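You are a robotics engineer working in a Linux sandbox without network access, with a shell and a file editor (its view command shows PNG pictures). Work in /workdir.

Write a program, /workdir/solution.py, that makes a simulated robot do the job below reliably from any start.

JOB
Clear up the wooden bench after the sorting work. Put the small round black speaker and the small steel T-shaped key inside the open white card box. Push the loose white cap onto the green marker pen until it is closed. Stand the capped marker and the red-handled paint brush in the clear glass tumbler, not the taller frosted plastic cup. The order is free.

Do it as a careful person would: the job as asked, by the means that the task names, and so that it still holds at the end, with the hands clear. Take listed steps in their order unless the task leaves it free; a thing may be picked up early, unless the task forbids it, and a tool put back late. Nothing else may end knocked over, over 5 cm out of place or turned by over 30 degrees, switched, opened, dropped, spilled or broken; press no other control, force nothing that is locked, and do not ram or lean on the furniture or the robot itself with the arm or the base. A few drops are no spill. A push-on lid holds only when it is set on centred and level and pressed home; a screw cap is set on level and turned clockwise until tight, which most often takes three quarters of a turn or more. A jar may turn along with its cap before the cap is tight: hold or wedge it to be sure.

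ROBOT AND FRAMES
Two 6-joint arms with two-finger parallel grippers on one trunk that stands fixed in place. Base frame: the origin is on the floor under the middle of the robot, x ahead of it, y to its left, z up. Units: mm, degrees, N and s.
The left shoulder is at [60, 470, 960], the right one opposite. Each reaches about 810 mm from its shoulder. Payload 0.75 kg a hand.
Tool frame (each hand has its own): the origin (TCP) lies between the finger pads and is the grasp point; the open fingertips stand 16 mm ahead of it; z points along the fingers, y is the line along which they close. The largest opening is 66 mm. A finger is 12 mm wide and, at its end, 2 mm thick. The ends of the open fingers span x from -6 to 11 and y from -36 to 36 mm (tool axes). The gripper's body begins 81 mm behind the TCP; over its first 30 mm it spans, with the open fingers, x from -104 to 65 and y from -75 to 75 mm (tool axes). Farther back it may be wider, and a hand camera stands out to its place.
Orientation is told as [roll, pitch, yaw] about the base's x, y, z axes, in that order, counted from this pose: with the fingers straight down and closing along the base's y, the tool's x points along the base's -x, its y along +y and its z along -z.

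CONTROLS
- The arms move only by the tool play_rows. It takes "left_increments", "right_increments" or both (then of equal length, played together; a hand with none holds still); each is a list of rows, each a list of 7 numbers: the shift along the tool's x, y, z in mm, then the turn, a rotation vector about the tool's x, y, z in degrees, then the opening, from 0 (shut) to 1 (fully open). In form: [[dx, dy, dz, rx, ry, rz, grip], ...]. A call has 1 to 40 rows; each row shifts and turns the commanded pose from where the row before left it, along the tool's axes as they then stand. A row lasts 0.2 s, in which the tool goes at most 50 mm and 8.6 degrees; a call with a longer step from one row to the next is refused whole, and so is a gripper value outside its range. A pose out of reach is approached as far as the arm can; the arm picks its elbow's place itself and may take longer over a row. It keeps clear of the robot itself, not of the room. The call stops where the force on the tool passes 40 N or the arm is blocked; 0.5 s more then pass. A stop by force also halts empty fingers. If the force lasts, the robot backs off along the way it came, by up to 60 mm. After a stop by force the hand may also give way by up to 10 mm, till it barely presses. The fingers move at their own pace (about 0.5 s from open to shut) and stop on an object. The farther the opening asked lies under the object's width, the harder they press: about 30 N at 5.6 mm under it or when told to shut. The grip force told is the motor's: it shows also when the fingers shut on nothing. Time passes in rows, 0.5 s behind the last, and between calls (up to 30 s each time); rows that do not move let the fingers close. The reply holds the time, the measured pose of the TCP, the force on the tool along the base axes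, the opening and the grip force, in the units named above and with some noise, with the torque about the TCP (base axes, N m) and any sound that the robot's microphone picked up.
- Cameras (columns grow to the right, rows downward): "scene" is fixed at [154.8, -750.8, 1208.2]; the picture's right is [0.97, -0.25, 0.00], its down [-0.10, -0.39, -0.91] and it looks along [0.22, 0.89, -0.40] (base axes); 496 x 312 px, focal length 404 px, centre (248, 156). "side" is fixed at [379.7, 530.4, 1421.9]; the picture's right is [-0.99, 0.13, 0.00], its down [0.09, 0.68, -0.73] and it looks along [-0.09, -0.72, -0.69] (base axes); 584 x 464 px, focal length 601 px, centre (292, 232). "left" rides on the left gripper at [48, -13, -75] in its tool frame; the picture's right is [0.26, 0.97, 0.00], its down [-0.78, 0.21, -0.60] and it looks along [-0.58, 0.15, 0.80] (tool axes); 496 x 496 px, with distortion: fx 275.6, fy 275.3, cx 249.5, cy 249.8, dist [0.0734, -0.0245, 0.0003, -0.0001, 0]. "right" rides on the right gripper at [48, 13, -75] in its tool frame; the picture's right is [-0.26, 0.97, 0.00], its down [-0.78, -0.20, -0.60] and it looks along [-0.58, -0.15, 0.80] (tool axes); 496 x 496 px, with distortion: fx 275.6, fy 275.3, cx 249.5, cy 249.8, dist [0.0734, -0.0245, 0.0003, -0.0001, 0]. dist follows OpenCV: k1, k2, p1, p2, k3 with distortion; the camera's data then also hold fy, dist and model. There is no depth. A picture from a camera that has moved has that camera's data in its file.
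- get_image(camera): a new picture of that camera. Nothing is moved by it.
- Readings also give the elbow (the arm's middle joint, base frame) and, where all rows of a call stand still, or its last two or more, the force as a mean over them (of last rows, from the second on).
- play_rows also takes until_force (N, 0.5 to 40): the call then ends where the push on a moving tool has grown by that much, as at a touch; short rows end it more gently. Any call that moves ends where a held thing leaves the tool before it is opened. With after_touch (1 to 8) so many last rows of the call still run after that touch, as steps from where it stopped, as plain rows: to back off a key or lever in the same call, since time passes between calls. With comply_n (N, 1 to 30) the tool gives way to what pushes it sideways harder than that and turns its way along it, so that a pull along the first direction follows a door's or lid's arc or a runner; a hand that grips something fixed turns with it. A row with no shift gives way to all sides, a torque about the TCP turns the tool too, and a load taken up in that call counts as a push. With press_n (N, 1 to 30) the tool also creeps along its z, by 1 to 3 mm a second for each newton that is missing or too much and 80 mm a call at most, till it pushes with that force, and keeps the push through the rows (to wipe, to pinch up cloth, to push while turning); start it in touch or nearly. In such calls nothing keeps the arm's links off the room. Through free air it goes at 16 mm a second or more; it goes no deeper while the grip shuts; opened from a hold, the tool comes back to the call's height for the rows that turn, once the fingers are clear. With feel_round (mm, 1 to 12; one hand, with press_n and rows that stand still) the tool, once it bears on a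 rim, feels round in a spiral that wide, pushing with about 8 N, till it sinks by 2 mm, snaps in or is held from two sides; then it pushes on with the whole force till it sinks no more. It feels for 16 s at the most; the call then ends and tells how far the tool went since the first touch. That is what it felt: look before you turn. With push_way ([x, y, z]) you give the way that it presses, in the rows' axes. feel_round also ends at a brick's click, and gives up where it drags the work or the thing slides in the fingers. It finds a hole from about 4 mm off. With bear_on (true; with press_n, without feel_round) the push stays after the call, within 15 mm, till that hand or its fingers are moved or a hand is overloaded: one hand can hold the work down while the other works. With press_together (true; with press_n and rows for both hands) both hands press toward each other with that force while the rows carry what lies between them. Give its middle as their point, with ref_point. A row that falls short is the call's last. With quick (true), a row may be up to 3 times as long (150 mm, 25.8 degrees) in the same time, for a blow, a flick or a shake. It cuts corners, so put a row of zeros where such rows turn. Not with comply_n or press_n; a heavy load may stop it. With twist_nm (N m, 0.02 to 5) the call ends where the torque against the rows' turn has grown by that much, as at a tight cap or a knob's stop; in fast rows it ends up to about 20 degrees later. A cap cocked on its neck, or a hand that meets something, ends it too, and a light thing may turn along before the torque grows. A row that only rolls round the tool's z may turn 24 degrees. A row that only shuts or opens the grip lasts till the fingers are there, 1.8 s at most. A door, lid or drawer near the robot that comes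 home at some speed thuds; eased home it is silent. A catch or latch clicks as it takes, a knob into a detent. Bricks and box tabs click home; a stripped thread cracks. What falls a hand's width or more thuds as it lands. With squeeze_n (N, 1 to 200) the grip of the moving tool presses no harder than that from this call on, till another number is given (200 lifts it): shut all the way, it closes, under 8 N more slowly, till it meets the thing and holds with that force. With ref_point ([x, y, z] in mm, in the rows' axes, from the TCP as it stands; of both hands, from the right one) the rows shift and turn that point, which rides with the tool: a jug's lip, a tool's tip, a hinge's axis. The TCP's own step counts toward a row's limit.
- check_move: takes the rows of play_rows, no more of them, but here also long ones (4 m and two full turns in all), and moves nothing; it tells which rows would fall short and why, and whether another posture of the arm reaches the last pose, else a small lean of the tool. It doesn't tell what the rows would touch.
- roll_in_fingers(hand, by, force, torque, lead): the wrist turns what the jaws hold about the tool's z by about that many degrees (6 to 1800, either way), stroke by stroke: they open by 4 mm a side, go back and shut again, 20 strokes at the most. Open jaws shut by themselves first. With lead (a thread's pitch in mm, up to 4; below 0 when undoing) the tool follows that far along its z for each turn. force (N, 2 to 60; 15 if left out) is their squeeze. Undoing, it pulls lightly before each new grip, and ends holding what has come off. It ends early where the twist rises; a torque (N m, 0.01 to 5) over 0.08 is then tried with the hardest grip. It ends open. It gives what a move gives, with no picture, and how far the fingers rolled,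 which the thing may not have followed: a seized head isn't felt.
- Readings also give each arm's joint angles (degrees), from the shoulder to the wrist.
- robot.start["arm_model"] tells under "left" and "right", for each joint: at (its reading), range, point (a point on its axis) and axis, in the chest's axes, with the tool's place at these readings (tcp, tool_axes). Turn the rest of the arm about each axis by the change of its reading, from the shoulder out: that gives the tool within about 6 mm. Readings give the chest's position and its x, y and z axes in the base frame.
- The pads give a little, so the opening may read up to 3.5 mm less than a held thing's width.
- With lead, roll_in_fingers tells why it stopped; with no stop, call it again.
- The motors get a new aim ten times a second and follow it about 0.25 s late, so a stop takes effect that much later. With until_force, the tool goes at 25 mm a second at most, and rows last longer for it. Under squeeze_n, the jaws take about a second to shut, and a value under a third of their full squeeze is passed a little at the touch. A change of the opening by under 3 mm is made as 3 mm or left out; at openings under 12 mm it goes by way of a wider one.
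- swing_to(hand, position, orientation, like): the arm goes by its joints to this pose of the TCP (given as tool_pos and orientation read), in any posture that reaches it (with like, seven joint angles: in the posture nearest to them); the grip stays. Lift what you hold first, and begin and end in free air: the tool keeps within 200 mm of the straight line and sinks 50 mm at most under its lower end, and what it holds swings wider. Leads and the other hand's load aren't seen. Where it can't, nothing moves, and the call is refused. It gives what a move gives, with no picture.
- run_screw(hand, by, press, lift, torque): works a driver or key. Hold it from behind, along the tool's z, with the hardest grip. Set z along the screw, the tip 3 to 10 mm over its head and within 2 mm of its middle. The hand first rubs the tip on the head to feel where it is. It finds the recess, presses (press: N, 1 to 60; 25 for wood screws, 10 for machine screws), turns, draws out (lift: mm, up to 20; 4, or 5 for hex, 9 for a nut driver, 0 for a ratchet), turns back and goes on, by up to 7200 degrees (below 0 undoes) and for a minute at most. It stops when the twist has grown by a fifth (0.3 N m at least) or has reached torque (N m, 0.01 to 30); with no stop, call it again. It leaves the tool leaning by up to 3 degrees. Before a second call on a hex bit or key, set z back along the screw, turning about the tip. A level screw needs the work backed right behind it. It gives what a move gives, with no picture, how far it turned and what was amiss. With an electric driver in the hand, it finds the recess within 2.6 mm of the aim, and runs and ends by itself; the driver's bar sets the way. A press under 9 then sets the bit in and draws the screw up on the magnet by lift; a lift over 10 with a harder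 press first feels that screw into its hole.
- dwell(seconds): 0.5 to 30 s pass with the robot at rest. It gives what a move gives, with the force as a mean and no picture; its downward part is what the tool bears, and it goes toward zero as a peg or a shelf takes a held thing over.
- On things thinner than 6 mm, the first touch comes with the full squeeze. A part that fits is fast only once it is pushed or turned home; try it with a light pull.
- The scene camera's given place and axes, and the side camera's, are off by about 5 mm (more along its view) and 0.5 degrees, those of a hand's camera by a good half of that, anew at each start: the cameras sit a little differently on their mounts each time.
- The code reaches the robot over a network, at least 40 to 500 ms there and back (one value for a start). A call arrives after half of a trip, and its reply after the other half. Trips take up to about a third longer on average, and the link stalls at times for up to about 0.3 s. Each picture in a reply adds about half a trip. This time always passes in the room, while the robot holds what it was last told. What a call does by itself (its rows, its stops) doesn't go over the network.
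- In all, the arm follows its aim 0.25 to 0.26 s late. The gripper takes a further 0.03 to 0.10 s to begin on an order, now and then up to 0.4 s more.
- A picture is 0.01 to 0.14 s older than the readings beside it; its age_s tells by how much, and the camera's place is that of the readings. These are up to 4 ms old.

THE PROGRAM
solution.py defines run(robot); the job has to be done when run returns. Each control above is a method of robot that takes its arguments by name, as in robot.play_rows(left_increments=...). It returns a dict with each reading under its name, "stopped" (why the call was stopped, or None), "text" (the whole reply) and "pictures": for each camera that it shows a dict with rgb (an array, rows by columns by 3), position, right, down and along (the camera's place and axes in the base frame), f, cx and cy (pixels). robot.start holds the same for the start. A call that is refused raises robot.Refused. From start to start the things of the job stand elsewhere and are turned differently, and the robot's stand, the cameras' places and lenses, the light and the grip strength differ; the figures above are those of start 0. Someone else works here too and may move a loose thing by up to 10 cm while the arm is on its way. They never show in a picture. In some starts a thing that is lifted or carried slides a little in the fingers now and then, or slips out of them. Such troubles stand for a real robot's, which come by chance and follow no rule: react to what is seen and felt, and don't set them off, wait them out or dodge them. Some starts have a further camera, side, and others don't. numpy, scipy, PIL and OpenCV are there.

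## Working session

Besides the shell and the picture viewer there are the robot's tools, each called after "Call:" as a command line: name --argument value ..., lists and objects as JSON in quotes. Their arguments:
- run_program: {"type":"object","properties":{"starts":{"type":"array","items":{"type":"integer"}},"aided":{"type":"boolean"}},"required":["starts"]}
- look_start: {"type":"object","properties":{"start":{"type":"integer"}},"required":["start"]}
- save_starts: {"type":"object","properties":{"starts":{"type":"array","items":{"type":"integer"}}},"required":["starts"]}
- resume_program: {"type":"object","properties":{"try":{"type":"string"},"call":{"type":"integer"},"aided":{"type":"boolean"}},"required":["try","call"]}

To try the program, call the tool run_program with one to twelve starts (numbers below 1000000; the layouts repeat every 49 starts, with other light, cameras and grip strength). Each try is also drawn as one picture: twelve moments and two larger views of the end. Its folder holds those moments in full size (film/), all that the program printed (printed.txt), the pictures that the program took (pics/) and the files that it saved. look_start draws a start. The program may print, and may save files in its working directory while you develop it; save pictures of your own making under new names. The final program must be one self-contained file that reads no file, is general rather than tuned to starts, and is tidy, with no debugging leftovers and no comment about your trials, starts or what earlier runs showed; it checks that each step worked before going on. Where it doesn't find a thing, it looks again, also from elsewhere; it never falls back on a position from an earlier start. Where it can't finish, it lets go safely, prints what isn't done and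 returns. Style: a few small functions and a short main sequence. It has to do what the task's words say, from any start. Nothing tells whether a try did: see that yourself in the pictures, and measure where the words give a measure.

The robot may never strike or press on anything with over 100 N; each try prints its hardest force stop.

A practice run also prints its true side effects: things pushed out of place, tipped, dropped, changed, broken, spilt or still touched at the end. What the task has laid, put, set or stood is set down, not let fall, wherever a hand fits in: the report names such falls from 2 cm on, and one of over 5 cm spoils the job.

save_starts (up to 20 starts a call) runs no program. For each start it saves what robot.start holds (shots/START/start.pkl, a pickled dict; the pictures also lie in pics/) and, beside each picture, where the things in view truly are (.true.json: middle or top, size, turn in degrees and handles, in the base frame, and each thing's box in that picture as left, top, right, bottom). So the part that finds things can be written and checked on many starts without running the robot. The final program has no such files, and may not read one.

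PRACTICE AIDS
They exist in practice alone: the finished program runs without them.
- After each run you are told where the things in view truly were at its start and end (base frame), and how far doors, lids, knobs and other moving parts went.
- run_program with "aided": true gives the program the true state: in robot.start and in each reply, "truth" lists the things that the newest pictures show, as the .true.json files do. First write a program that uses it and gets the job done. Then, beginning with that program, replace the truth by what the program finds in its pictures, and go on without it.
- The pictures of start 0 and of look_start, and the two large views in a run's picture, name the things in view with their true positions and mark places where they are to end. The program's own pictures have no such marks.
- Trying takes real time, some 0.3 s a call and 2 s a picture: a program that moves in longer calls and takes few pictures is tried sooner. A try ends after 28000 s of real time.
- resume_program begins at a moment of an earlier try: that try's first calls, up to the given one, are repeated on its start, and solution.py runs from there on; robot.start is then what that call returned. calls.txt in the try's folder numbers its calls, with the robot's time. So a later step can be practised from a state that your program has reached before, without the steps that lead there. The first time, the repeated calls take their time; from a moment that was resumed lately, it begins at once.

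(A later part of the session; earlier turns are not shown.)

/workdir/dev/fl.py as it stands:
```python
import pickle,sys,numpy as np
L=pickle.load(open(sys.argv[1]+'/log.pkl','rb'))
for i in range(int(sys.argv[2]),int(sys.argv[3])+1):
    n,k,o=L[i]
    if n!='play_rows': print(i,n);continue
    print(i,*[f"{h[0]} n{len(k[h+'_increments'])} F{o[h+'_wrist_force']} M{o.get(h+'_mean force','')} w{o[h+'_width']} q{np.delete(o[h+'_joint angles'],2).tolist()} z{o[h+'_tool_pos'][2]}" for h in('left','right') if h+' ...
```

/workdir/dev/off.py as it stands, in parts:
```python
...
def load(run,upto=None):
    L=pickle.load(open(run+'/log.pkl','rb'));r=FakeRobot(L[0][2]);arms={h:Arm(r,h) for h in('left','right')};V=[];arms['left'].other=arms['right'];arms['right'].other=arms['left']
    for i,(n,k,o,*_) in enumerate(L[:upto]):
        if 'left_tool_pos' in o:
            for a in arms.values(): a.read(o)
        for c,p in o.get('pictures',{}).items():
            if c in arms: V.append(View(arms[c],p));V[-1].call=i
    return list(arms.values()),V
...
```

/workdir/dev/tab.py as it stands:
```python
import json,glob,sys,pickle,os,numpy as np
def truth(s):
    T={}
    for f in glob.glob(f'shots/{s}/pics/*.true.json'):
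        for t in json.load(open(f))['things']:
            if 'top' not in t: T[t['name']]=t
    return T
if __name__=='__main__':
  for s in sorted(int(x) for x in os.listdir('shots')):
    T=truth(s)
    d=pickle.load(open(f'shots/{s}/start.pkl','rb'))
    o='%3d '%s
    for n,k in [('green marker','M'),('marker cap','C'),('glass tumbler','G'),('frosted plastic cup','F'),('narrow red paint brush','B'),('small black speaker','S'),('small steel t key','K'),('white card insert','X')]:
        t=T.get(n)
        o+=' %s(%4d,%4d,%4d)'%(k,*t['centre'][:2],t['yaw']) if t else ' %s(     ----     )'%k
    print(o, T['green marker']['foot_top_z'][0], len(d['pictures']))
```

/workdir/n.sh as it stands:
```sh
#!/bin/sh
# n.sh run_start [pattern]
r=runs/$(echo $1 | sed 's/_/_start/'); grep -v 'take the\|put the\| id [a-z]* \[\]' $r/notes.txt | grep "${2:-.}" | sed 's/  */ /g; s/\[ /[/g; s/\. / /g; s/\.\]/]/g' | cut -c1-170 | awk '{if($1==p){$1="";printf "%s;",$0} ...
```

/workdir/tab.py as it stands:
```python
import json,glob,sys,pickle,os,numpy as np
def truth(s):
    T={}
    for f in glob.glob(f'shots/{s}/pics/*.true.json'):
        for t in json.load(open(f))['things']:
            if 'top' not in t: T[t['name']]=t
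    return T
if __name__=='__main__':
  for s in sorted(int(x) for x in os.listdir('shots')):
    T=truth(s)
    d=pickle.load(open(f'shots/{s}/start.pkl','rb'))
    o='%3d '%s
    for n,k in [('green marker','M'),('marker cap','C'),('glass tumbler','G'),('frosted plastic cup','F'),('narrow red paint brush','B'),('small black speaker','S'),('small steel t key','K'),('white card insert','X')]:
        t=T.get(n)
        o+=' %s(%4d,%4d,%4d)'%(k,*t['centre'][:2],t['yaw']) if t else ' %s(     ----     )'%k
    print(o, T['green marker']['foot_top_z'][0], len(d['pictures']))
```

Call:
run_program --starts '[154,151,156,157,158,159,160,161,162,163,164,171]'

```text
start 154: the program ran to its end; ended at 587 s after 220 calls; force stops 1, the hardest at 57 N; side effects: none; picture: runs/028_start154/film.png
truly, at the start (base frame, mm): small black speaker middle [386.0, -196.0, 742.0], turned 47.0 degrees; white card insert top [567.0, -98.0, 736.0], turned 8.0 degrees; small steel t key middle [455.0, -44.0, 738.0], turned 151.0 degrees; green marker middle [345.0, -25.0, 743.0], turned 0.0 degrees; glass tumbler middle [500.0, 130.0, 780.0], turned -90.0 degrees; narrow red paint brush middle [409.0, 128.0, 741.0], turned 103.0 degrees; marker cap middle [345.0, 102.0, 752.0], turned -90.0 degrees; pale grey light switch middle [427.0, -302.0, 740.0], turned -73.0 degrees; black webbing strap middle [416.0, -338.0, 743.0], its own corners [[414.0, -466.0, 735.0], [406.0, -305.0, 747.0], [387.0, -282.0, 741.0], [384.0, -459.0, 735.0]], 88% lying open; white card insert middle [567.0, -98.0, 763.0], turned 8.0 degrees; black trim bar middle [570.0, -170.0, 741.0], turned 0.0 degrees; frosted plastic cup middle [588.0, 110.0, 797.0], turned -90.0 degrees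; red perfume bottle middle [571.0, -271.0, 749.0], turned 35.0 degrees; perfume bottle sprayer middle [612.0, -242.0, 749.0], slid to -0.0 (shut 0.0, open 2.0); blue bottle opener middle [545.0, -343.0, 736.0], turned -150.0 degrees; black three-way socket wrench middle [515.0, 285.0, 742.0], turned -90.0 degrees
truly, at the end (base frame, mm): small black speaker middle [601.0, -80.0, 752.0], turned -162.0 degrees; small steel t key middle [556.0, -94.0, 742.0], turned 0.0 degrees; green marker middle [475.0, 135.0, 801.0], turned -148.0 degrees; glass tumbler middle [500.0, 130.0, 780.0], turned -90.0 degrees; narrow red paint brush middle [524.0, 126.0, 819.0], turned -28.0 degrees; black webbing strap middle [416.0, -338.0, 743.0], its own corners [[414.0, -466.0, 735.0], [406.0, -305.0, 747.0], [387.0, -282.0, 741.0], [384.0, -459.0, 735.0]], 88% lying open; pale grey light switch middle [427.0, -302.0, 740.0], turned -73.0 degrees; marker cap middle [474.0, 134.0, 853.0], turned 174.0 degrees; black power adapter middle [451.0, -539.0, 749.0], turned 176.0 degrees; black three-way socket wrench middle [515.0, 285.0, 742.0], turned -90.0 degrees; big led bulb middle [520.0, -483.0, 765.0], turned -76.0 degrees; blue plastic clip middle [473.0, -581.0, 744.0], turned -178.0 degrees; blue bottle opener middle [545.0, -343.0, 736.0], turned -150.0 degrees; red perfume bottle middle [571.0, -271.0, 749.0], turned 35.0 degrees; round yellow sticker middle [468.0, -644.0, 762.0], its own corners [[455.0, -635.0, 762.0], [459.0, -657.0, 762.0], [485.0, -652.0, 762.0], [480.0, -630.0, 762.0]], 100% lying open
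truly, parts that move: perfume bottle sprayer slides from 0 (shut) to 2 (open) mm: -0 at the start, -0 to -0 on the way, -0 at the end
Trouble: the fingers missed the speaker
Trouble: the speaker was not where it had been seen

start 151: the program ran to its end; ended at 587 s after 206 calls; force stops 0; side effects: none; picture: runs/028_start151/film.png
truly, at the start (base frame, mm): small black speaker middle [427.0, -86.0, 742.0], turned 57.0 degrees; white card insert top [526.0, 23.0, 736.0], turned -150.0 degrees; small steel t key middle [516.0, -75.0, 738.0], turned -12.0 degrees; green marker middle [395.0, 25.0, 743.0], turned 0.0 degrees; glass tumbler middle [550.0, 180.0, 780.0], turned -90.0 degrees; narrow red paint brush middle [453.0, 293.0, 741.0], turned -84.0 degrees; marker cap middle [395.0, 152.0, 752.0], turned -90.0 degrees; black three-way socket wrench middle [565.0, 335.0, 742.0], turned -90.0 degrees; frosted plastic cup middle [638.0, 160.0, 797.0], turned -90.0 degrees; white card insert middle [526.0, 23.0, 763.0], turned -150.0 degrees; pale grey light switch middle [477.0, -252.0, 740.0], turned -73.0 degrees; black webbing strap middle [466.0, -288.0, 743.0], its own corners [[464.0, -415.0, 735.0], [456.0, -255.0, 747.0], [437.0, -232.0, 741.0], [434.0, -408.0, 735.0]], 88% lying open
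truly, at the end (base frame, mm): small black speaker middle [552.0, 24.0, 750.0], turned 65.0 degrees; white card insert top [526.0, 23.0, 736.0], turned -151.0 degrees; small steel t key middle [522.0, 27.0, 742.0], turned 41.0 degrees; green marker middle [544.0, 201.0, 801.0], turned 139.0 degrees; glass tumbler middle [550.0, 180.0, 780.0], turned -90.0 degrees; narrow red paint brush middle [476.0, 203.0, 741.0], turned -85.0 degrees; marker cap middle [541.0, 211.0, 852.0], turned 77.0 degrees; black webbing strap middle [466.0, -288.0, 743.0], its own corners [[464.0, -415.0, 735.0], [456.0, -255.0, 747.0], [437.0, -232.0, 741.0], [434.0, -408.0, 735.0]], 88% lying open; black power adapter middle [501.0, -489.0, 749.0], turned 176.0 degrees; pale grey light switch middle [477.0, -252.0, 740.0], turned -73.0 degrees; blue plastic clip middle [524.0, -531.0, 744.0], turned -178.0 degrees; big led bulb middle [570.0, -433.0, 765.0], turned -76.0 degrees; black three-way socket wrench middle [565.0, 335.0, 742.0], turned -90.0 degrees; round yellow sticker middle [518.0, -594.0, 762.0], its own corners [[505.0, -585.0, 762.0], [509.0, -607.0, 762.0], [535.0, -602.0, 762.0], [531.0, -580.0, 762.0]], 100% lying open; white power adapter middle [518.0, -593.0, 748.0], turned -79.0 degrees
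truly, parts that move: perfume bottle sprayer slides from 0 (shut) to 2 (open) mm: -0 at the start, -0 to -0 on the way, -0 at the end
Trouble: the brush was not where it had been seen
Trouble: no hand can bring the brush to the tumbler
Trouble: no hand can bring the brush to the tumbler
Trouble: no hand can bring the brush to the tumbler
Trouble: no hand can bring the brush to the tumbler
Trouble: no hand can bring the brush to the tumbler
Trouble: no hand can bring the brush to the tumbler
Trouble: no hand can bring the brush to the tumbler
Trouble: no hand can bring the brush to the tumbler
Not done: brush in the tumbler

start 156: the program ran to its end; ended at 528 s after 194 calls; force stops 0; side effects: none; picture: runs/028_start156/film.png
truly, at the start (base frame, mm): small black speaker middle [385.0, -139.0, 742.0], turned -131.0 degrees; white card insert top [584.0, -73.0, 736.0], turned -163.0 degrees; small steel t key middle [425.0, -207.0, 738.0], turned -165.0 degrees; green marker middle [345.0, -25.0, 743.0], turned 0.0 degrees; glass tumbler middle [500.0, 130.0, 780.0], turned -90.0 degrees; narrow red paint brush middle [407.0, 97.0, 741.0], turned -86.0 degrees; marker cap middle [345.0, 102.0, 752.0], turned -90.0 degrees; pale grey light switch middle [427.0, -302.0, 740.0], turned -73.0 degrees; black webbing strap middle [416.0, -338.0, 743.0], its own corners [[414.0, -465.0, 735.0], [406.0, -305.0, 747.0], [387.0, -282.0, 741.0], [384.0, -458.0, 735.0]], 88% lying open; frosted plastic cup middle [588.0, 110.0, 797.0], turned -90.0 degrees; black trim bar middle [570.0, -170.0, 741.0], turned 0.0 degrees; red perfume bottle middle [571.0, -271.0, 749.0], turned 35.0 degrees; white card insert middle [584.0, -73.0, 763.0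], turned -163.0 degrees
truly, at the end (base frame, mm): small black speaker middle [610.0, -52.0, 746.0], turned -24.0 degrees; white card insert top [585.0, -72.0, 736.0], turned -164.0 degrees; small steel t key middle [569.0, -72.0, 742.0], turned 11.0 degrees; green marker middle [478.0, 136.0, 801.0], turned 87.0 degrees; glass tumbler middle [500.0, 130.0, 780.0], turned -90.0 degrees; narrow red paint brush middle [512.0, 148.0, 818.0], turned 60.0 degrees; black webbing strap middle [416.0, -338.0, 743.0], its own corners [[414.0, -465.0, 735.0], [406.0, -305.0, 747.0], [387.0, -282.0, 741.0], [384.0, -458.0, 735.0]], 88% lying open; pale grey light switch middle [427.0, -302.0, 740.0], turned -73.0 degrees; marker cap middle [467.0, 138.0, 852.0], turned -32.0 degrees; black power adapter middle [451.0, -539.0, 749.0], turned 176.0 degrees; big led bulb middle [520.0, -483.0, 765.0], turned -76.0 degrees; black three-way socket wrench middle [515.0, 285.0, 742.0], turned -90.0 degrees; blue plastic clip middle [474.0, -581.0, 744.0], turned -178.0 degrees; blue bottle opener middle [546.0, -343.0, 736.0], turned -150.0 degrees; red perfume bottle middle [571.0, -271.0, 749.0], turned 35.0 degrees; round yellow sticker middle [468.0, -644.0, 762.0], its own corners [[455.0, -635.0, 762.0], [459.0, -657.0, 762.0], [485.0, -652.0, 762.0], [481.0, -630.0, 762.0]], 100% lying open
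truly, parts that move: perfume bottle sprayer slides from 0 (shut) to 2 (open) mm: -0 at the start, -0 to -0 on the way, -0 at the end

start 157: the program ran to its end; ended at 511 s after 195 calls; force stops 0; side effects: none; picture: runs/028_start157/film.png
truly, at the start (base frame, mm): small black speaker middle [421.0, -119.0, 742.0], turned 145.0 degrees; small steel t key middle [509.0, -200.0, 738.0], turned 112.0 degrees; green marker middle [395.0, -25.0, 743.0], turned 0.0 degrees; glass tumbler middle [550.0, 130.0, 780.0], turned -90.0 degrees; narrow red paint brush middle [475.0, 170.0, 741.0], turned 110.0 degrees; marker cap middle [395.0, 102.0, 752.0], turned -90.0 degrees; frosted plastic cup middle [638.0, 110.0, 797.0], turned -90.0 degrees; white card insert middle [583.0, -50.0, 763.0], turned 133.0 degrees; black three-way socket wrench middle [565.0, 285.0, 742.0], turned -90.0 degrees; pale grey light switch middle [477.0, -302.0, 740.0], turned -73.0 degrees; black webbing strap middle [466.0, -338.0, 743.0], its own corners [[464.0, -465.0, 735.0], [456.0, -305.0, 747.0], [437.0, -282.0, 741.0], [434.0, -458.0, 735.0]], 88% lying open
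truly, at the end (base frame, mm): small black speaker middle [594.0, -48.0, 752.0], turned 69.0 degrees; small steel t key middle [580.0, -46.0, 742.0], turned 42.0 degrees; green marker middle [532.0, 147.0, 801.0], turned 121.0 degrees; glass tumbler middle [550.0, 130.0, 780.0], turned -90.0 degrees; narrow red paint brush middle [572.0, 130.0, 818.0], turned 2.0 degrees; black webbing strap middle [466.0, -338.0, 743.0], its own corners [[464.0, -465.0, 735.0], [456.0, -305.0, 747.0], [437.0, -282.0, 741.0], [434.0, -458.0, 735.0]], 88% lying open; pale grey light switch middle [477.0, -302.0, 740.0], turned -73.0 degrees; marker cap middle [531.0, 148.0, 853.0], turned 18.0 degrees; black power adapter middle [501.0, -539.0, 749.0], turned 176.0 degrees; black three-way socket wrench middle [565.0, 285.0, 742.0], turned -90.0 degrees; big led bulb middle [570.0, -483.0, 765.0], turned -76.0 degrees
truly, parts that move: perfume bottle sprayer slides from 0 (shut) to 2 (open) mm: -0 at the start, -0 to -0 on the way, -0 at the end

start 158: the program ran to its end; ended at 587 s after 208 calls; force stops 0; side effects: none; picture: runs/028_start158/film.png
truly, at the start (base frame, mm): small black speaker middle [399.0, -113.0, 742.0], turned -32.0 degrees; white card insert top [516.0, -56.0, 736.0], turned -179.0 degrees; small steel t key middle [374.0, -208.0, 738.0], turned 15.0 degrees; green marker middle [345.0, -25.0, 743.0], turned 0.0 degrees; glass tumbler middle [500.0, 130.0, 780.0], turned -90.0 degrees; narrow red paint brush middle [425.0, 170.0, 741.0], turned 110.0 degrees; white card insert middle [516.0, -56.0, 763.0], turned -179.0 degrees; marker cap middle [345.0, 102.0, 752.0], turned -90.0 degrees; pale grey light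 switch middle [427.0, -302.0, 740.0], turned -73.0 degrees; black webbing strap middle [416.0, -338.0, 743.0], its own corners [[414.0, -465.0, 735.0], [406.0, -305.0, 747.0], [387.0, -282.0, 741.0], [384.0, -458.0, 735.0]], 88% lying open; black trim bar middle [570.0, -170.0, 741.0], turned 0.0 degrees; red perfume bottle middle [571.0, -271.0, 749.0], turned 35.0 degrees; frosted plastic cup middle [588.0, 110.0, 797.0], turned -90.0 degrees; perfume bottle sprayer middle [612.0, -242.0, 749.0], slid to -0.0 (shut 0.0, open 2.0); blue bottle opener middle [546.0, -343.0, 736.0], turned -150.0 degrees
truly, at the end (base frame, mm): small black speaker middle [531.0, -47.0, 753.0], turned 76.0 degrees; white card insert top [516.0, -56.0, 736.0], turned -179.0 degrees; small steel t key middle [501.0, -52.0, 742.0], turned -11.0 degrees; green marker middle [493.0, 153.0, 801.0], turned 158.0 degrees; glass tumbler middle [500.0, 130.0, 780.0], turned -90.0 degrees; narrow red paint brush middle [481.0, 116.0, 818.0], turned -143.0 degrees; black webbing strap middle [416.0, -338.0, 743.0], its own corners [[414.0, -465.0, 735.0], [406.0, -305.0, 747.0], [387.0, -282.0, 741.0], [384.0, -458.0, 735.0]], 88% lying open; marker cap middle [487.0, 158.0, 853.0], turned 70.0 degrees; pale grey light switch middle [427.0, -302.0, 740.0], turned -73.0 degrees; black power adapter middle [451.0, -539.0, 749.0], turned 176.0 degrees; big led bulb middle [520.0, -483.0, 765.0], turned -76.0 degrees; black three-way socket wrench middle [515.0, 285.0, 742.0], turned -90.0 degrees; blue bottle opener middle [546.0, -343.0, 736.0], turned -150.0 degrees; red perfume bottle middle [571.0, -271.0, 749.0], turned 35.0 degrees; white power adapter middle [468.0, -643.0, 748.0], turned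 -79.0 degrees
truly, parts that move: perfume bottle sprayer slides from 0 (shut) to 2 (open) mm: -0 at the start, -0 to -0 on the way, -0 at the end
Trouble: the fingers missed the key
Trouble: the key was not where it had been seen

start 159: the program ran to its end; ended at 641 s after 238 calls; force stops 0; side effects: none; picture: runs/028_start159/film.png
truly, at the start (base frame, mm): small black speaker middle [441.0, -213.0, 742.0], turned -80.0 degrees; white card insert top [582.0, -173.0, 736.0], turned 119.0 degrees; small steel t key middle [459.0, -127.0, 738.0], turned -105.0 degrees; green marker middle [345.0, -125.0, 743.0], turned 0.0 degrees; glass tumbler middle [500.0, 30.0, 780.0], turned -90.0 degrees; narrow red paint brush middle [425.0, 69.0, 741.0], turned 110.0 degrees; marker cap middle [345.0, 2.0, 752.0], turned -90.0 degrees; frosted plastic cup middle [588.0, 10.0, 797.0], turned -90.0 degrees; black three-way socket wrench middle [515.0, 185.0, 742.0], turned -90.0 degrees; pale grey light switch middle [427.0, -402.0, 740.0], turned -73.0 degrees; white card insert middle [582.0, -173.0, 763.0], turned 119.0 degrees
truly, at the end (base frame, mm): small black speaker middle [588.0, -185.0, 748.0], turned -149.0 degrees; white card insert top [582.0, -173.0, 736.0], turned 119.0 degrees; small steel t key middle [592.0, -168.0, 742.0], turned 116.0 degrees; green marker middle [481.0, 49.0, 801.0], turned -83.0 degrees; glass tumbler middle [500.0, 30.0, 780.0], turned -90.0 degrees; narrow red paint brush middle [501.0, 8.0, 818.0], turned -93.0 degrees; black webbing strap middle [416.0, -438.0, 743.0], its own corners [[414.0, -566.0, 735.0], [406.0, -405.0, 747.0], [387.0, -382.0, 741.0], [384.0, -559.0, 735.0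]], 88% lying open; pale grey light switch middle [427.0, -402.0, 740.0], turned -73.0 degrees; red perfume bottle middle [571.0, -371.0, 749.0], turned 35.0 degrees; blue bottle opener middle [545.0, -443.0, 736.0], turned -150.0 degrees; black three-way socket wrench middle [515.0, 185.0, 742.0], turned -90.0 degrees; marker cap middle [473.0, 47.0, 853.0], turned -47.0 degrees; big led bulb middle [520.0, -583.0, 765.0], turned -76.0 degrees; black power adapter middle [451.0, -639.0, 749.0], turned 176.0 degrees; black trim bar middle [570.0, -270.0, 741.0], turned 0.0 degrees
truly, parts that move: perfume bottle sprayer slides from 0 (shut) to 2 (open) mm: -0 at the start, -0 to -0 on the way, -0 at the end

start 160: the program ran to its end; ended at 577 s after 212 calls; force stops 0; side effects: none; picture: runs/028_start160/film.png
truly, at the start (base frame, mm): small black speaker middle [420.0, -72.0, 742.0], turned -136.0 degrees; white card insert top [582.0, -36.0, 736.0], turned 23.0 degrees; small steel t key middle [381.0, -146.0, 738.0], turned 126.0 degrees; green marker middle [345.0, -25.0, 743.0], turned 0.0 degrees; glass tumbler middle [500.0, 130.0, 780.0], turned -90.0 degrees; narrow red paint brush middle [425.0, 169.0, 741.0], turned 110.0 degrees; marker cap middle [345.0, 102.0, 752.0], turned -90.0 degrees; frosted plastic cup middle [588.0, 110.0, 797.0], turned -90.0 degrees; black three-way socket wrench middle [515.0, 285.0, 742.0], turned -90.0 degrees; white card insert middle [582.0, -36.0, 763.0], turned 23.0 degrees; pale grey light switch middle [427.0, -302.0, 740.0], turned -73.0 degrees; black webbing strap middle [416.0, -338.0, 743.0], its own corners [[414.0, -466.0, 735.0], [406.0, -305.0, 747.0], [387.0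, -282.0, 741.0], [384.0, -459.0, 735.0]], 88% lying open
truly, at the end (base frame, mm): small black speaker middle [601.0, -12.0, 753.0], turned -164.0 degrees; small steel t key middle [577.0, -34.0, 742.0], turned 32.0 degrees; green marker middle [476.0, 125.0, 801.0], turned 48.0 degrees; glass tumbler middle [500.0, 130.0, 780.0], turned -90.0 degrees; narrow red paint brush middle [521.0, 139.0, 819.0], turned 37.0 degrees; black webbing strap middle [416.0, -338.0, 743.0], its own corners [[414.0, -466.0, 735.0], [406.0, -305.0, 747.0], [387.0, -282.0, 741.0], [384.0, -459.0, 735.0]], 88% lying open; pale grey light switch middle [427.0, -302.0, 740.0], turned -73.0 degrees; marker cap middle [476.0, 126.0, 853.0], turned -175.0 degrees; black power adapter middle [451.0, -539.0, 749.0], turned 176.0 degrees; black three-way socket wrench middle [515.0, 285.0, 742.0], turned -90.0 degrees; big led bulb middle [520.0, -483.0, 765.0], turned -76.0 degrees; blue plastic clip middle [473.0, -581.0, 744.0], turned -178.0 degrees; blue bottle opener middle [545.0, -343.0, 736.0], turned -150.0 degrees; red perfume bottle middle [571.0, -271.0, 749.0], turned 35.0 degrees; round yellow sticker middle [468.0, -644.0, 762.0], its own corners [[455.0, -635.0, 762.0], [459.0, -657.0, 762.0], [485.0, -652.0, 762.0], [480.0, -630.0, 762.0]], 100% lying open; white power adapter middle [468.0, -643.0, 748.0], turned -79.0 degrees
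truly, parts that move: perfume bottle sprayer slides from 0 (shut) to 2 (open) mm: -0 at the start, -0 to -0 on the way, -0 at the end
Trouble: the fingers missed the speaker
Trouble: the speaker was not where it had been seen

start 161: the program ran to its end; ended at 619 s after 203 calls; force stops 0; side effects: none; picture: runs/028_start161/film.png
truly, at the start (base frame, mm): small black speaker middle [413.0, -40.0, 742.0], turned 49.0 degrees; white card insert top [565.0, -41.0, 736.0], turned -172.0 degrees; small steel t key middle [439.0, -114.0, 738.0], turned 88.0 degrees; green marker middle [345.0, -25.0, 743.0], turned 0.0 degrees; glass tumbler middle [500.0, 130.0, 780.0], turned -90.0 degrees; narrow red paint brush middle [403.0, 202.0, 741.0], turned -86.0 degrees; marker cap middle [345.0, 102.0, 752.0], turned -90.0 degrees; frosted plastic cup middle [588.0, 110.0, 797.0], turned -90.0 degrees; black three-way socket wrench middle [515.0, 285.0, 742.0], turned -90.0 degrees; white card insert middle [565.0, -41.0, 763.0], turned -172.0 degrees; pale grey light switch middle [427.0, -302.0, 740.0], turned -73.0 degrees; black webbing strap middle [416.0, -338.0, 743.0], its own corners [[414.0, -465.0, 735.0], [406.0, -305.0, 747.0], [387.0, -282.0, 741.0], [384.0, -458.0, 735.0]], 88% lying open; black trim bar middle [570.0, -170.0, 741.0], turned 0.0 degrees
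truly, at the end (base frame, mm): small black speaker middle [590.0, -24.0, 752.0], turned -119.0 degrees; white card insert top [564.0, -42.0, 736.0], turned -172.0 degrees; small steel t key middle [584.0, -40.0, 742.0], turned 82.0 degrees; green marker middle [476.0, 130.0, 800.0], turned 19.0 degrees; glass tumbler middle [500.0, 130.0, 780.0], turned -90.0 degrees; narrow red paint brush middle [528.0, 130.0, 823.0], turned 2.0 degrees; black webbing strap middle [416.0, -338.0, 743.0], its own corners [[414.0, -465.0, 735.0], [406.0, -305.0, 747.0], [387.0, -282.0, 741.0], [384.0, -458.0, 735.0]], 88% lying open; pale grey light switch middle [427.0, -302.0, 740.0], turned -73.0 degrees; marker cap middle [475.0, 130.0, 853.0], turned -17.0 degrees; black power adapter middle [451.0, -539.0, 749.0], turned 176.0 degrees; black three-way socket wrench middle [515.0, 285.0, 742.0], turned -90.0 degrees; big led bulb middle [520.0, -483.0, 765.0], turned -76.0 degrees; blue plastic clip middle [474.0, -581.0, 744.0], turned -178.0 degrees; blue bottle opener middle [546.0, -343.0, 736.0], turned -150.0 degrees; red perfume bottle middle [571.0, -271.0, 749.0], turned 35.0 degrees; round yellow sticker middle [468.0, -644.0, 762.0], its own corners [[455.0, -635.0, 762.0], [459.0, -657.0, 762.0], [485.0, -652.0, 762.0], [481.0, -630.0, 762.0]], 100% lying open
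truly, parts that move: perfume bottle sprayer slides from 0 (shut) to 2 (open) mm: -0 at the start, -0 to -0 on the way, -0 at the end

start 162: the program ran to its end; ended at 617 s after 238 calls; force stops 0; side effects: none; picture: runs/028_start162/film.png
truly, at the start (base frame, mm): small black speaker middle [368.0, -161.0, 742.0], turned 60.0 degrees; white card insert top [572.0, 2.0, 736.0], turned -2.0 degrees; small steel t key middle [441.0, -131.0, 738.0], turned -111.0 degrees; green marker middle [345.0, -25.0, 743.0], turned 0.0 degrees; glass tumbler middle [500.0, 130.0, 780.0], turned -90.0 degrees; narrow red paint brush middle [425.0, 170.0, 741.0], turned 110.0 degrees; marker cap middle [345.0, 102.0, 752.0], turned -90.0 degrees; frosted plastic cup middle [588.0, 110.0, 797.0], turned -90.0 degrees; black three-way socket wrench middle [515.0, 285.0, 742.0], turned -90.0 degrees; white card insert middle [572.0, 2.0, 763.0], turned -2.0 degrees; pale grey light switch middle [427.0, -302.0, 740.0], turned -73.0 degrees; black webbing strap middle [416.0, -338.0, 743.0], its own corners [[414.0, -465.0, 735.0], [406.0, -305.0, 747.0], [387.0, -282.0, 741.0], [384.0, -458.0, 735.0]], 88% lying open
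truly, at the end (base frame, mm): small black speaker middle [574.0, 10.0, 748.0], turned -177.0 degrees; white card insert top [571.0, 1.0, 736.0], turned -2.0 degrees; small steel t key middle [585.0, 0.0, 742.0], turned 65.0 degrees; green marker middle [477.0, 124.0, 800.0], turned 56.0 degrees; glass tumbler middle [500.0, 130.0, 780.0], turned -90.0 degrees; narrow red paint brush middle [519.0, 144.0, 818.0], turned 47.0 degrees; black webbing strap middle [416.0, -338.0, 743.0], its own corners [[414.0, -465.0, 735.0], [406.0, -305.0, 747.0], [387.0, -282.0, 741.0], [384.0, -458.0, 735.0]], 88% lying open; pale grey light switch middle [427.0, -302.0, 740.0], turned -73.0 degrees; marker cap middle [476.0, 124.0, 853.0], turned -3.0 degrees; black power adapter middle [451.0, -539.0, 749.0], turned 176.0 degrees; big led bulb middle [520.0, -483.0, 765.0], turned -76.0 degrees; black three-way socket wrench middle [515.0, 285.0, 742.0], turned -90.0 degrees; blue plastic clip middle [474.0, -581.0, 744.0], turned -178.0 degrees; blue bottle opener middle [546.0, -343.0, 736.0], turned -150.0 degrees; red perfume bottle middle [571.0, -271.0, 749.0], turned 35.0 degrees; round yellow sticker middle [468.0, -644.0, 762.0], its own corners [[455.0, -635.0, 762.0], [459.0, -657.0, 762.0], [485.0, -652.0, 762.0], [481.0, -630.0, 762.0]], 100% lying open
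truly, parts that move: perfume bottle sprayer slides from 0 (shut) to 2 (open) mm: -0 at the start, -0 to -0 on the way, -0 at the end

start 163: the program ran to its end; ended at 599 s after 218 calls; force stops 0; side effects: none; picture: runs/028_start163/film.png
truly, at the start (base frame, mm): small black speaker middle [395.0, -134.0, 742.0], turned -17.0 degrees; white card insert top [583.0, -62.0, 736.0], turned 52.0 degrees; small steel t key middle [416.0, -66.0, 738.0], turned -149.0 degrees; green marker middle [345.0, -25.0, 743.0], turned 0.0 degrees; glass tumbler middle [444.0, 59.0, 780.0], turned -149.0 degrees; narrow red paint brush middle [361.0, 226.0, 741.0], turned 85.0 degrees; marker cap middle [345.0, 102.0, 752.0], turned -90.0 degrees; frosted plastic cup middle [588.0, 110.0, 797.0], turned -90.0 degrees; black three-way socket wrench middle [515.0, 285.0, 742.0], turned -90.0 degrees; white card insert middle [583.0, -62.0, 763.0], turned 52.0 degrees; pale grey light switch middle [427.0, -302.0, 740.0], turned -73.0 degrees; black webbing strap middle [416.0, -338.0, 743.0], its own corners [[414.0, -465.0, 735.0], [406.0, -305.0, 747.0], [387.0, -282.0, 741.0], [384.0, -458.0, 735.0]], 88% lying open
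truly, at the end (base frame, mm): small black speaker middle [614.0, -44.0, 753.0], turned -178.0 degrees; white card insert top [584.0, -62.0, 736.0], turned 51.0 degrees; small steel t key middle [590.0, -66.0, 742.0], turned 68.0 degrees; green marker middle [482.0, 140.0, 801.0], turned 131.0 degrees; glass tumbler middle [498.0, 119.0, 780.0], turned -151.0 degrees; narrow red paint brush middle [511.0, 95.0, 823.0], turned -57.0 degrees; black webbing strap middle [416.0, -338.0, 743.0], its own corners [[414.0, -465.0, 735.0], [406.0, -305.0, 747.0], [387.0, -282.0, 741.0], [384.0, -458.0, 735.0]], 88% lying open; marker cap middle [480.0, 142.0, 853.0], turned -64.0 degrees; pale grey light switch middle [427.0, -302.0, 740.0], turned -73.0 degrees; black power adapter middle [451.0, -539.0, 749.0], turned 176.0 degrees; black three-way socket wrench middle [515.0, 285.0, 742.0], turned -90.0 degrees; big led bulb middle [520.0, -483.0, 765.0], turned -76.0 degrees; blue plastic clip middle [474.0, -581.0, 744.0], turned -178.0 degrees; blue bottle opener middle [546.0, -343.0, 736.0], turned -150.0 degrees; red perfume bottle middle [571.0, -271.0, 749.0], turned 35.0 degrees; white power adapter middle [468.0, -643.0, 748.0], turned -79.0 degrees
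truly, parts that move: perfume bottle sprayer slides from 0 (shut) to 2 (open) mm: -0 at the start, -0 to -0 on the way, -0 at the end
Trouble: the tumbler was not where it had been seen

start 164: the program ran to its end; ended at 594 s after 216 calls; force stops 0; side effects: none; picture: runs/028_start164/film.png
truly, at the start (base frame, mm): small black speaker middle [438.0, -131.0, 742.0], turned -69.0 degrees; white card insert top [467.0, 25.0, 736.0], turned 0.0 degrees; small steel t key middle [516.0, -121.0, 738.0], turned -18.0 degrees; green marker middle [345.0, -25.0, 743.0], turned 0.0 degrees; glass tumbler middle [500.0, 130.0, 780.0], turned -90.0 degrees; narrow red paint brush middle [425.0, 169.0, 741.0], turned 110.0 degrees; marker cap middle [345.0, 102.0, 752.0], turned -90.0 degrees; white card insert middle [467.0, 25.0, 763.0], turned 0.0 degrees; frosted plastic cup middle [588.0, 110.0, 797.0], turned -90.0 degrees; black three-way socket wrench middle [515.0, 285.0, 742.0], turned -90.0 degrees; pale grey light switch middle [427.0, -302.0, 740.0], turned -73.0 degrees; black webbing strap middle [416.0, -338.0, 743.0], its own corners [[414.0, -466.0, 735.0], [406.0, -305.0, 747.0], [387.0, -282.0, 741.0], [384.0, -459.0, 735.0]], 88% lying open
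truly, at the end (base frame, mm): small black speaker middle [482.0, 34.0, 753.0], turned 45.0 degrees; white card insert top [467.0, 25.0, 736.0], turned 0.0 degrees; small steel t key middle [454.0, 40.0, 742.0], turned -8.0 degrees; green marker middle [485.0, 167.0, 801.0], turned -58.0 degrees; glass tumbler middle [504.0, 160.0, 780.0], turned -88.0 degrees; narrow red paint brush middle [522.0, 174.0, 818.0], turned 43.0 degrees; black webbing strap middle [416.0, -338.0, 743.0], its own corners [[414.0, -466.0, 735.0], [406.0, -305.0, 747.0], [387.0, -282.0, 741.0], [384.0, -459.0, 735.0]], 88% lying open; marker cap middle [485.0, 170.0, 853.0], turned -167.0 degrees; pale grey light switch middle [427.0, -302.0, 740.0], turned -73.0 degrees; black power adapter middle [451.0, -539.0, 749.0], turned 176.0 degrees; black three-way socket wrench middle [515.0, 285.0, 742.0], turned -90.0 degrees; big led bulb middle [520.0, -483.0, 765.0], turned -76.0 degrees; blue plastic clip middle [473.0, -581.0, 744.0], turned -178.0 degrees; blue bottle opener middle [545.0, -343.0, 736.0], turned -150.0 degrees; round yellow sticker middle [468.0, -644.0, 762.0], its own corners [[455.0, -635.0, 762.0], [459.0, -657.0, 762.0], [485.0, -652.0, 762.0], [480.0, -630.0, 762.0]], 100% lying open; red perfume bottle middle [571.0, -271.0, 749.0], turned 35.0 degrees
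truly, parts that move: perfume bottle sprayer slides from 0 (shut) to 2 (open) mm: -0 at the start, -0 to -0 on the way, -0 at the end
Trouble: the tumbler was not where it had been seen

start 171: the program ran to its end; ended at 578 s after 205 calls; force stops 0; side effects: none; picture: runs/028_start171/film.png
truly, at the start (base frame, mm): small black speaker middle [450.0, -172.0, 742.0], turned -90.0 degrees; white card insert top [552.0, -69.0, 736.0], turned 100.0 degrees; small steel t key middle [423.0, -62.0, 738.0], turned -63.0 degrees; green marker middle [345.0, -25.0, 743.0], turned 0.0 degrees; glass tumbler middle [432.0, 44.0, 780.0], turned 91.0 degrees; narrow red paint brush middle [416.0, 221.0, 741.0], turned -88.0 degrees; marker cap middle [345.0, 102.0, 752.0], turned -90.0 degrees; pale grey light switch middle [427.0, -302.0, 740.0], turned -73.0 degrees; white card insert middle [552.0, -69.0, 763.0], turned 100.0 degrees; black webbing strap middle [416.0, -338.0, 743.0], its own corners [[414.0, -466.0, 735.0], [406.0, -305.0, 747.0], [387.0, -282.0, 741.0], [384.0, -459.0, 735.0]], 88% lying open; black trim bar middle [570.0, -170.0, 741.0], turned 0.0 degrees; red perfume bottle middle [571.0, -271.0, 749.0], turned 35.0 degrees; perfume bottle sprayer middle [612.0, -242.0, 749.0], slid to -0.0 (shut 0.0, open 2.0); frosted plastic cup middle [588.0, 110.0, 797.0], turned -90.0 degrees; blue bottle opener middle [545.0, -343.0, 736.0], turned -150.0 degrees
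truly, at the end (base frame, mm): small black speaker middle [562.0, -52.0, 753.0], turned -133.0 degrees; white card insert top [553.0, -69.0, 736.0], turned 101.0 degrees; small steel t key middle [577.0, -75.0, 742.0], turned 107.0 degrees; green marker middle [419.0, 61.0, 800.0], turned -25.0 degrees; glass tumbler middle [432.0, 44.0, 780.0], turned 91.0 degrees; narrow red paint brush middle [429.0, 22.0, 818.0], turned -103.0 degrees; black webbing strap middle [416.0, -338.0, 743.0], its own corners [[414.0, -466.0, 735.0], [406.0, -305.0, 747.0], [387.0, -282.0, 741.0], [384.0, -459.0, 735.0]], 88% lying open; pale grey light switch middle [427.0, -302.0, 740.0], turned -73.0 degrees; black power adapter middle [451.0, -539.0, 749.0], turned 176.0 degrees; black three-way socket wrench middle [515.0, 285.0, 742.0], turned -90.0 degrees; marker cap middle [420.0, 62.0, 853.0], turned -145.0 degrees; big led bulb middle [520.0, -483.0, 765.0], turned -76.0 degrees; blue plastic clip middle [473.0, -581.0, 744.0], turned -178.0 degrees; blue bottle opener middle [545.0, -343.0, 736.0], turned -150.0 degrees; round yellow sticker middle [468.0, -644.0, 762.0], its own corners [[455.0, -635.0, 762.0], [459.0, -657.0, 762.0], [485.0, -652.0, 762.0], [480.0, -630.0, 762.0]], 100% lying open; red perfume bottle middle [571.0, -271.0, 749.0], turned 35.0 degrees
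truly, parts that move: perfume bottle sprayer slides from 0 (shut) to 2 (open) mm: -0 at the start, -0 to -0 on the way, -0 at the end
```

```bash
cd /workdir; export OMP_NUM_THREADS=1; ./n.sh 028_154 | cut -c1-1500; grep -n "stopped" runs/028_start154/calls.txt | head -3 | cut -c1-200; echo; tail -32 runs/028_start151/notes.txt | cut -c1-150
```

```text
 |66 id marker [0.54, 0.24]; id brush [0.6]; id box [0.25]; id tumbler [0.56]; id cup [0.1]; id speaker [0.86]; id cap [0.6]; id key [0.45]; |68 look key 1.0 [0.3 0.6]; |71 at [0.9 2.5 0.6]; |72 width 5.0 5.2; |74 load key 0.61 [4.1 1.4] 30; |77 look box 0.98 [1.3 0.1]; load key 0.72 [6.2 5.7] 30; |79 put [0.9 -0.7 0.6]; |80 put [1.5 -0.5 0.4]; |81 put [-0.4 -0.2 -0.2]; |82 look box 0.97 [0.4 0.1]; |86 look box 0.9 [0.7 0.2]; inside key 0.8 [-13 5 1] 89; |89 look speaker 1.0 [1 0.5]; |93 at [-1.6 -1 2.6]; |94 width 0.0 40.0; |95 TROUBLE the fingers missed the speaker; |98 look speaker 0.0 [3.3 0.3]; |108 id speaker [0.84, 0.58]; TROUBLE the speaker was not where it had been seen; |110 look speaker 1.0 [0 0.7]; |118 at [-0.8 0.8 1 ]; |119 width 36.9 40.0; |121 load speaker 0.95 [1.7 3.3] 2; |123 look box 0.86 [0.7 0.3]; load speaker 0.95 [3.6 0.4] 2; |125 put [0.1 -0.1 2.2]; |126 put [-1.8 0.4 -2.1]; |127 put [2.8 -2.6 1.6]; |128 look box 1.0 [1 0.2]; |132 look box 1.0 [1.2 0.2]; inside speaker 0.56 [35 17 1] 20; |134 look marker 0.99 [0.5 0.1]; |137 at [-0.1 -0.1 2.5]; |138 width 15.5 17.0; |140 load marker 0.98 [1.2 0.9] 2; |143 look cap 1.0 [1.1 1 ]; |147 at [-0.1 -0.5 2.1]; |148 width 15.7 17.0; |150 load cap 0.94 [0.7 0.7] 2; bring the hands together [121 -41 107 100 60 23 -51] 9.7; |155 load marker 0.8 [1.4 0.2] 2; across 1.1; load cap 0.98 [0.8 0.6] 2; across 0.5; |158 across 0.7; across 0.4; |171 enter [-0 -0.1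 4.8]; |173 press snap 12.5 [12.2 13.3] [15.5, 15.7]; |180 

131 load marker 0.79 [2.  0.5] 2
131 across 0.8
131 load cap 0.98 [1.3 0.3] 2
131 across 2.8
134 across 0.1
134 across 0.9
144 enter [-0.1 -1.2  4.5]
149 press snap 20.0 [10.  10.2 10.3 10.7 11.6] [15.5, 15.5]
153 put the capped marker in the tumbler [  2.  -5.  15. 242.  -8.  -3.] 4.9
156 look tumbler 0.86 [0.5 0. ]
156 load capped marker 0.95 [0.7 1. ] 2
158 put [1.8 0.3 1.6]
159 put [-0.3  0.6 -0.1]
160 put [0.5 0.5 1. ]
161 look tumbler 0.92 [0.6 1.5]
166 look tumbler 0.91 [0.7 0.3]
169 look tumbler 0.89 [0.5 0.2]
169 inside capped marker 0.92 [-3. 12. 12.] 12
169 take the brush [ 27. 327.  -9.   0.] 4.1
169 put the brush in the tumbler [  2.   2. -18.  15.   8.   1.] 2.9
171 look brush 0.03 [1.4 8.3]
177 id brush []
205 id brush [0.54]
205 TROUBLE the brush was not where it had been seen
205 TROUBLE no hand can bring the brush to the tumbler
205 TROUBLE no hand can bring the brush to the tumbler
205 TROUBLE no hand can bring the brush to the tumbler
205 TROUBLE no hand can bring the brush to the tumbler
205 TROUBLE no hand can bring the brush to the tumbler
205 TROUBLE no hand can bring the brush to the tumbler
205 TROUBLE no hand can bring the brush to the tumbler
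205 TROUBLE no hand can bring the brush to the tumbler
```

View /workdir/runs/028_start151/film.png

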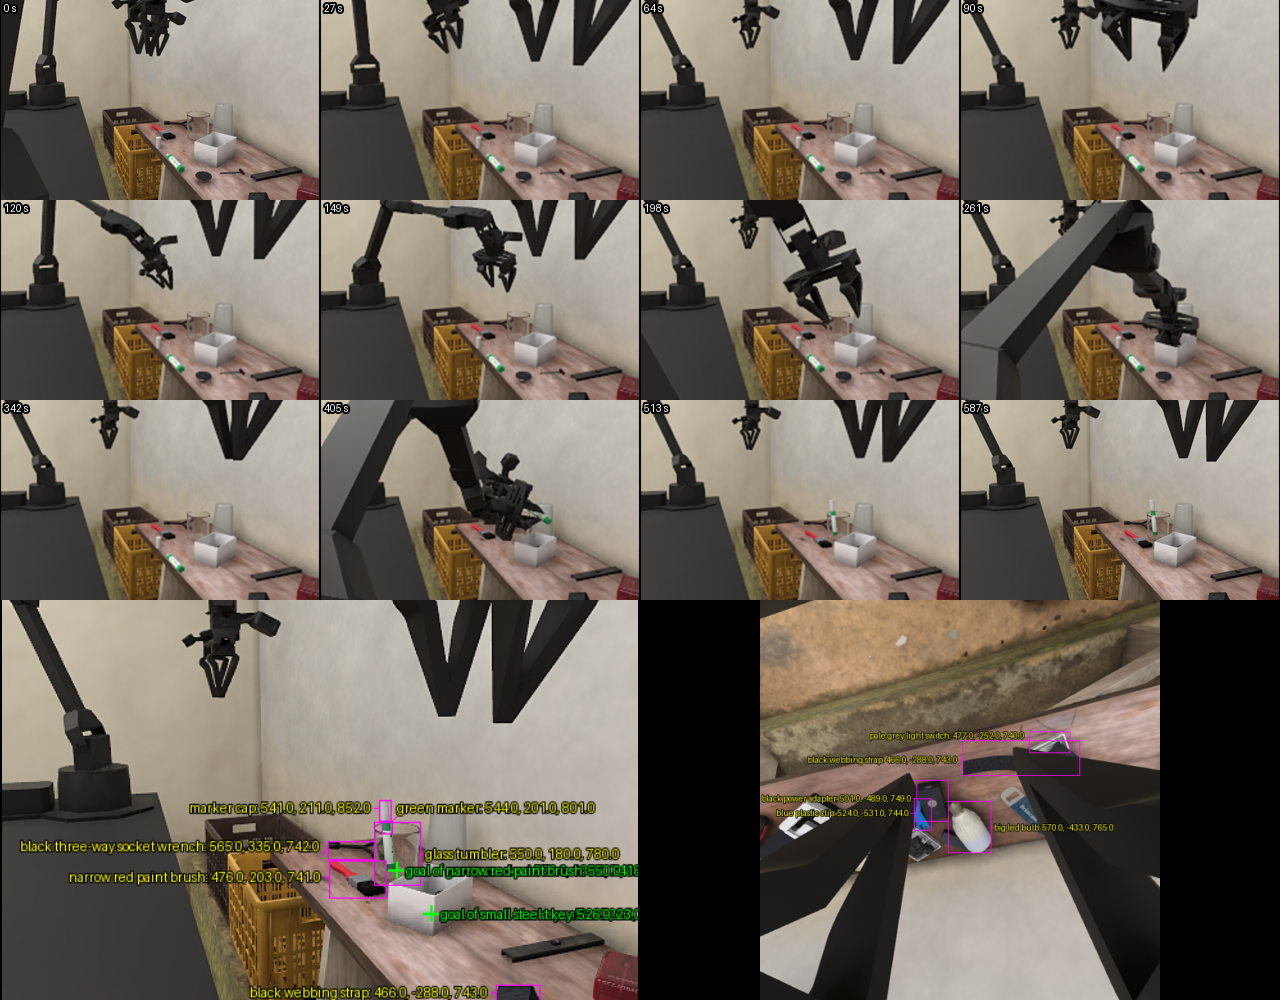

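```bash
cd /workdir; export OMP_NUM_THREADS=1; python3 - <<'E'
import pickle
L=pickle.load(open(f'runs/028_start154/log.pkl','rb'))
for i,(n,k,o) in enumerate(L):
    if o.get('stopped'): print(i,o['stopped'][:300])
E
python3 dev/fl.py runs/028_start154 90 97 | cut -c1-200;  cat dev/t_plan.py
```

```text
95 stopped in row 1 (right hand): the force on the tool passed its limit at 57 N (the readings are from after the stop); the commanded pose is now the measured one
90 r n8 F[0.9, 1.6, 6.2] M w65.6 q[40.5, 32.8, 101.7, -0.2, 44.5, 100.0] z770.3  
91 r n7 F[-9.1, -7.0, 5.2] M w65.6 q[40.3, 34.8, 101.1, 0.1, 43.7, 99.4] z757.1  
92 r n2 F[10.3, 8.5, -3.8] M w65.6 q[40.3, 34.8, 101.4, -0.1, 43.5, 99.6] z756.6  
93 r n5 F[0.2, -1.7, 7.7] M w65.5 q[40.3, 35.5, 101.7, -0.7, 42.6, 100.1] z749.6  
94 r n5 F[4.3, 3.0, 8.9] M[2.9, 1.98, 7.75] w0.0 q[40.2, 35.6, 101.7, -0.3, 42.4, 99.8] z749.5  
95 r n5 F[0.6, 0.1, 0.7] M[-5.72, -3.77, 16.26] w50.3 q[40.6, 35.0, 102.4, 0.1, 44.5, 99.5] z751.0 stopped in row 1 (right hand): the force on the tool passed its limit at 57 N (the readings are from 
96 r n10 F[-2.3, -2.0, -8.9] M w64.3 q[40.7, 32.0, 93.8, 0.0, 55.9, 99.7] z807.7  
97 r n9 F[9.5, 9.7, -6.7] M w64.3 q[40.5, 25.9, 99.9, 0.0, 53.4, 67.8] z828.4  
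exec(open('dev/off.py').read())
from tab import truth
NAMES=dict(marker='green marker',cap='marker cap',tumbler='glass tumbler',cup='frosted plastic cup',brush='narrow red paint brush',speaker='small black speaker',key='small steel t key',box='white card insert')
def fake(s):
    T=truth(s);room=Room(FakeRobot(pickle.load(open(f'shots/{s}/start.pkl','rb'))));m=T['green marker']
    F=shift(m['centre'][0],m['centre'][1],734)@turn(Z,m['yaw'])@shift(-7,0,0);F=F@shift(0,(inv(F))[1,3],0);room.wall=306
    for a in room.arms: a.stand=inv(F);a.set_errors(a.errors);a.read_q=a.solve(a.stand@shift(290,np.sign(a.shoulder[1])*380,1060)@FINGERS_DOWN)
    for th in room.things:
        t=T.get(NAMES.get(th.name))
        if t: th.pose=inv(F)@shift(*t['centre'][:2],734)@turn(Z,t['yaw']+dict(marker=180,brush=BY,key=90).get(th.name,0))@th.rests[0]
    return room
BY=90
out=[]
def note(*w): out.append(' '.join(map(str,w[1:])))
if __name__=='__main__':
  for s in map(int,sys.argv[1:]):
    room=fake(s);t0=time.time();o='%d'%s
    for n,v in (('key','box'),('speaker','box'),('capped marker','tumbler'),('brush','tumbler')):
        if n[0] not in os.environ.get('W','kscb') or (n[0]!='c' and room[n].pose is None) or room[v].pose is None: continue
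        th,ve=room[n],room[v];out.clear()
        try:
            if n[0]=='c':
                ca,ma=by_reach(room,ve);cap=room['cap']
                for a,t in ((ca,cap),(ma,room['marker'])):
                    val=plan_grip(room,a,t)[0];t.hold=inv(grip_pose(t,*val))@t.pose;t.pose=None;a.load=t
                rel=shift(NECK_END-SEAT_DEPTH*Z)@inv(cap.hold)
                plan_meeting(room,ma,ca,rel,cap.hold@shift(0,0,55)@inv(cap.hold))
                th.hold=inv(rel);ma.load=None;ca.load=th;arm=ca
                val,c=plan_put(room,ca,ve);g=''
            else:
                arm,val=plan_errand(room,th,ve);g='%d/%d/%d'%(val[0],val[1]>180,val[2]) if n[0]=='b' else ''
                arm.load=th;th.hold=inv(grip_pose(th,*val))@th.pose;val,c=plan_put(room,arm,ve)
            tool,sp=put_pose(th,ve,*val);at=tool@th.hold
            o+=' | %s %s %s c%d d%d m%.0f'%(n[0],arm.name[0],g,c,apply(at,th.centre)[2]-th.half.min()-2 if v=='box' else val[0],sp)
            th.last_pose=at;th.pose=settled(th,ve,1);arm.load=None
            if n[0]=='c':
                a=RANDOM.uniform(0,360);t=RANDOM.uniform(15,33);at=turn(Z,a)@turn(Y,t)
                th.pose=ve.pose@turn(Z,a)@shift(28-77*np.tan(np.radians(t)),0,18)@turn(Y,t)@shift(0,0,53.5)
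        except Trouble as e:
            o+=' | %s FAIL %s'%(n,e)
            for a in room.arms: a.load=None
    print(o,round(time.time()-t0),flush=True)
```

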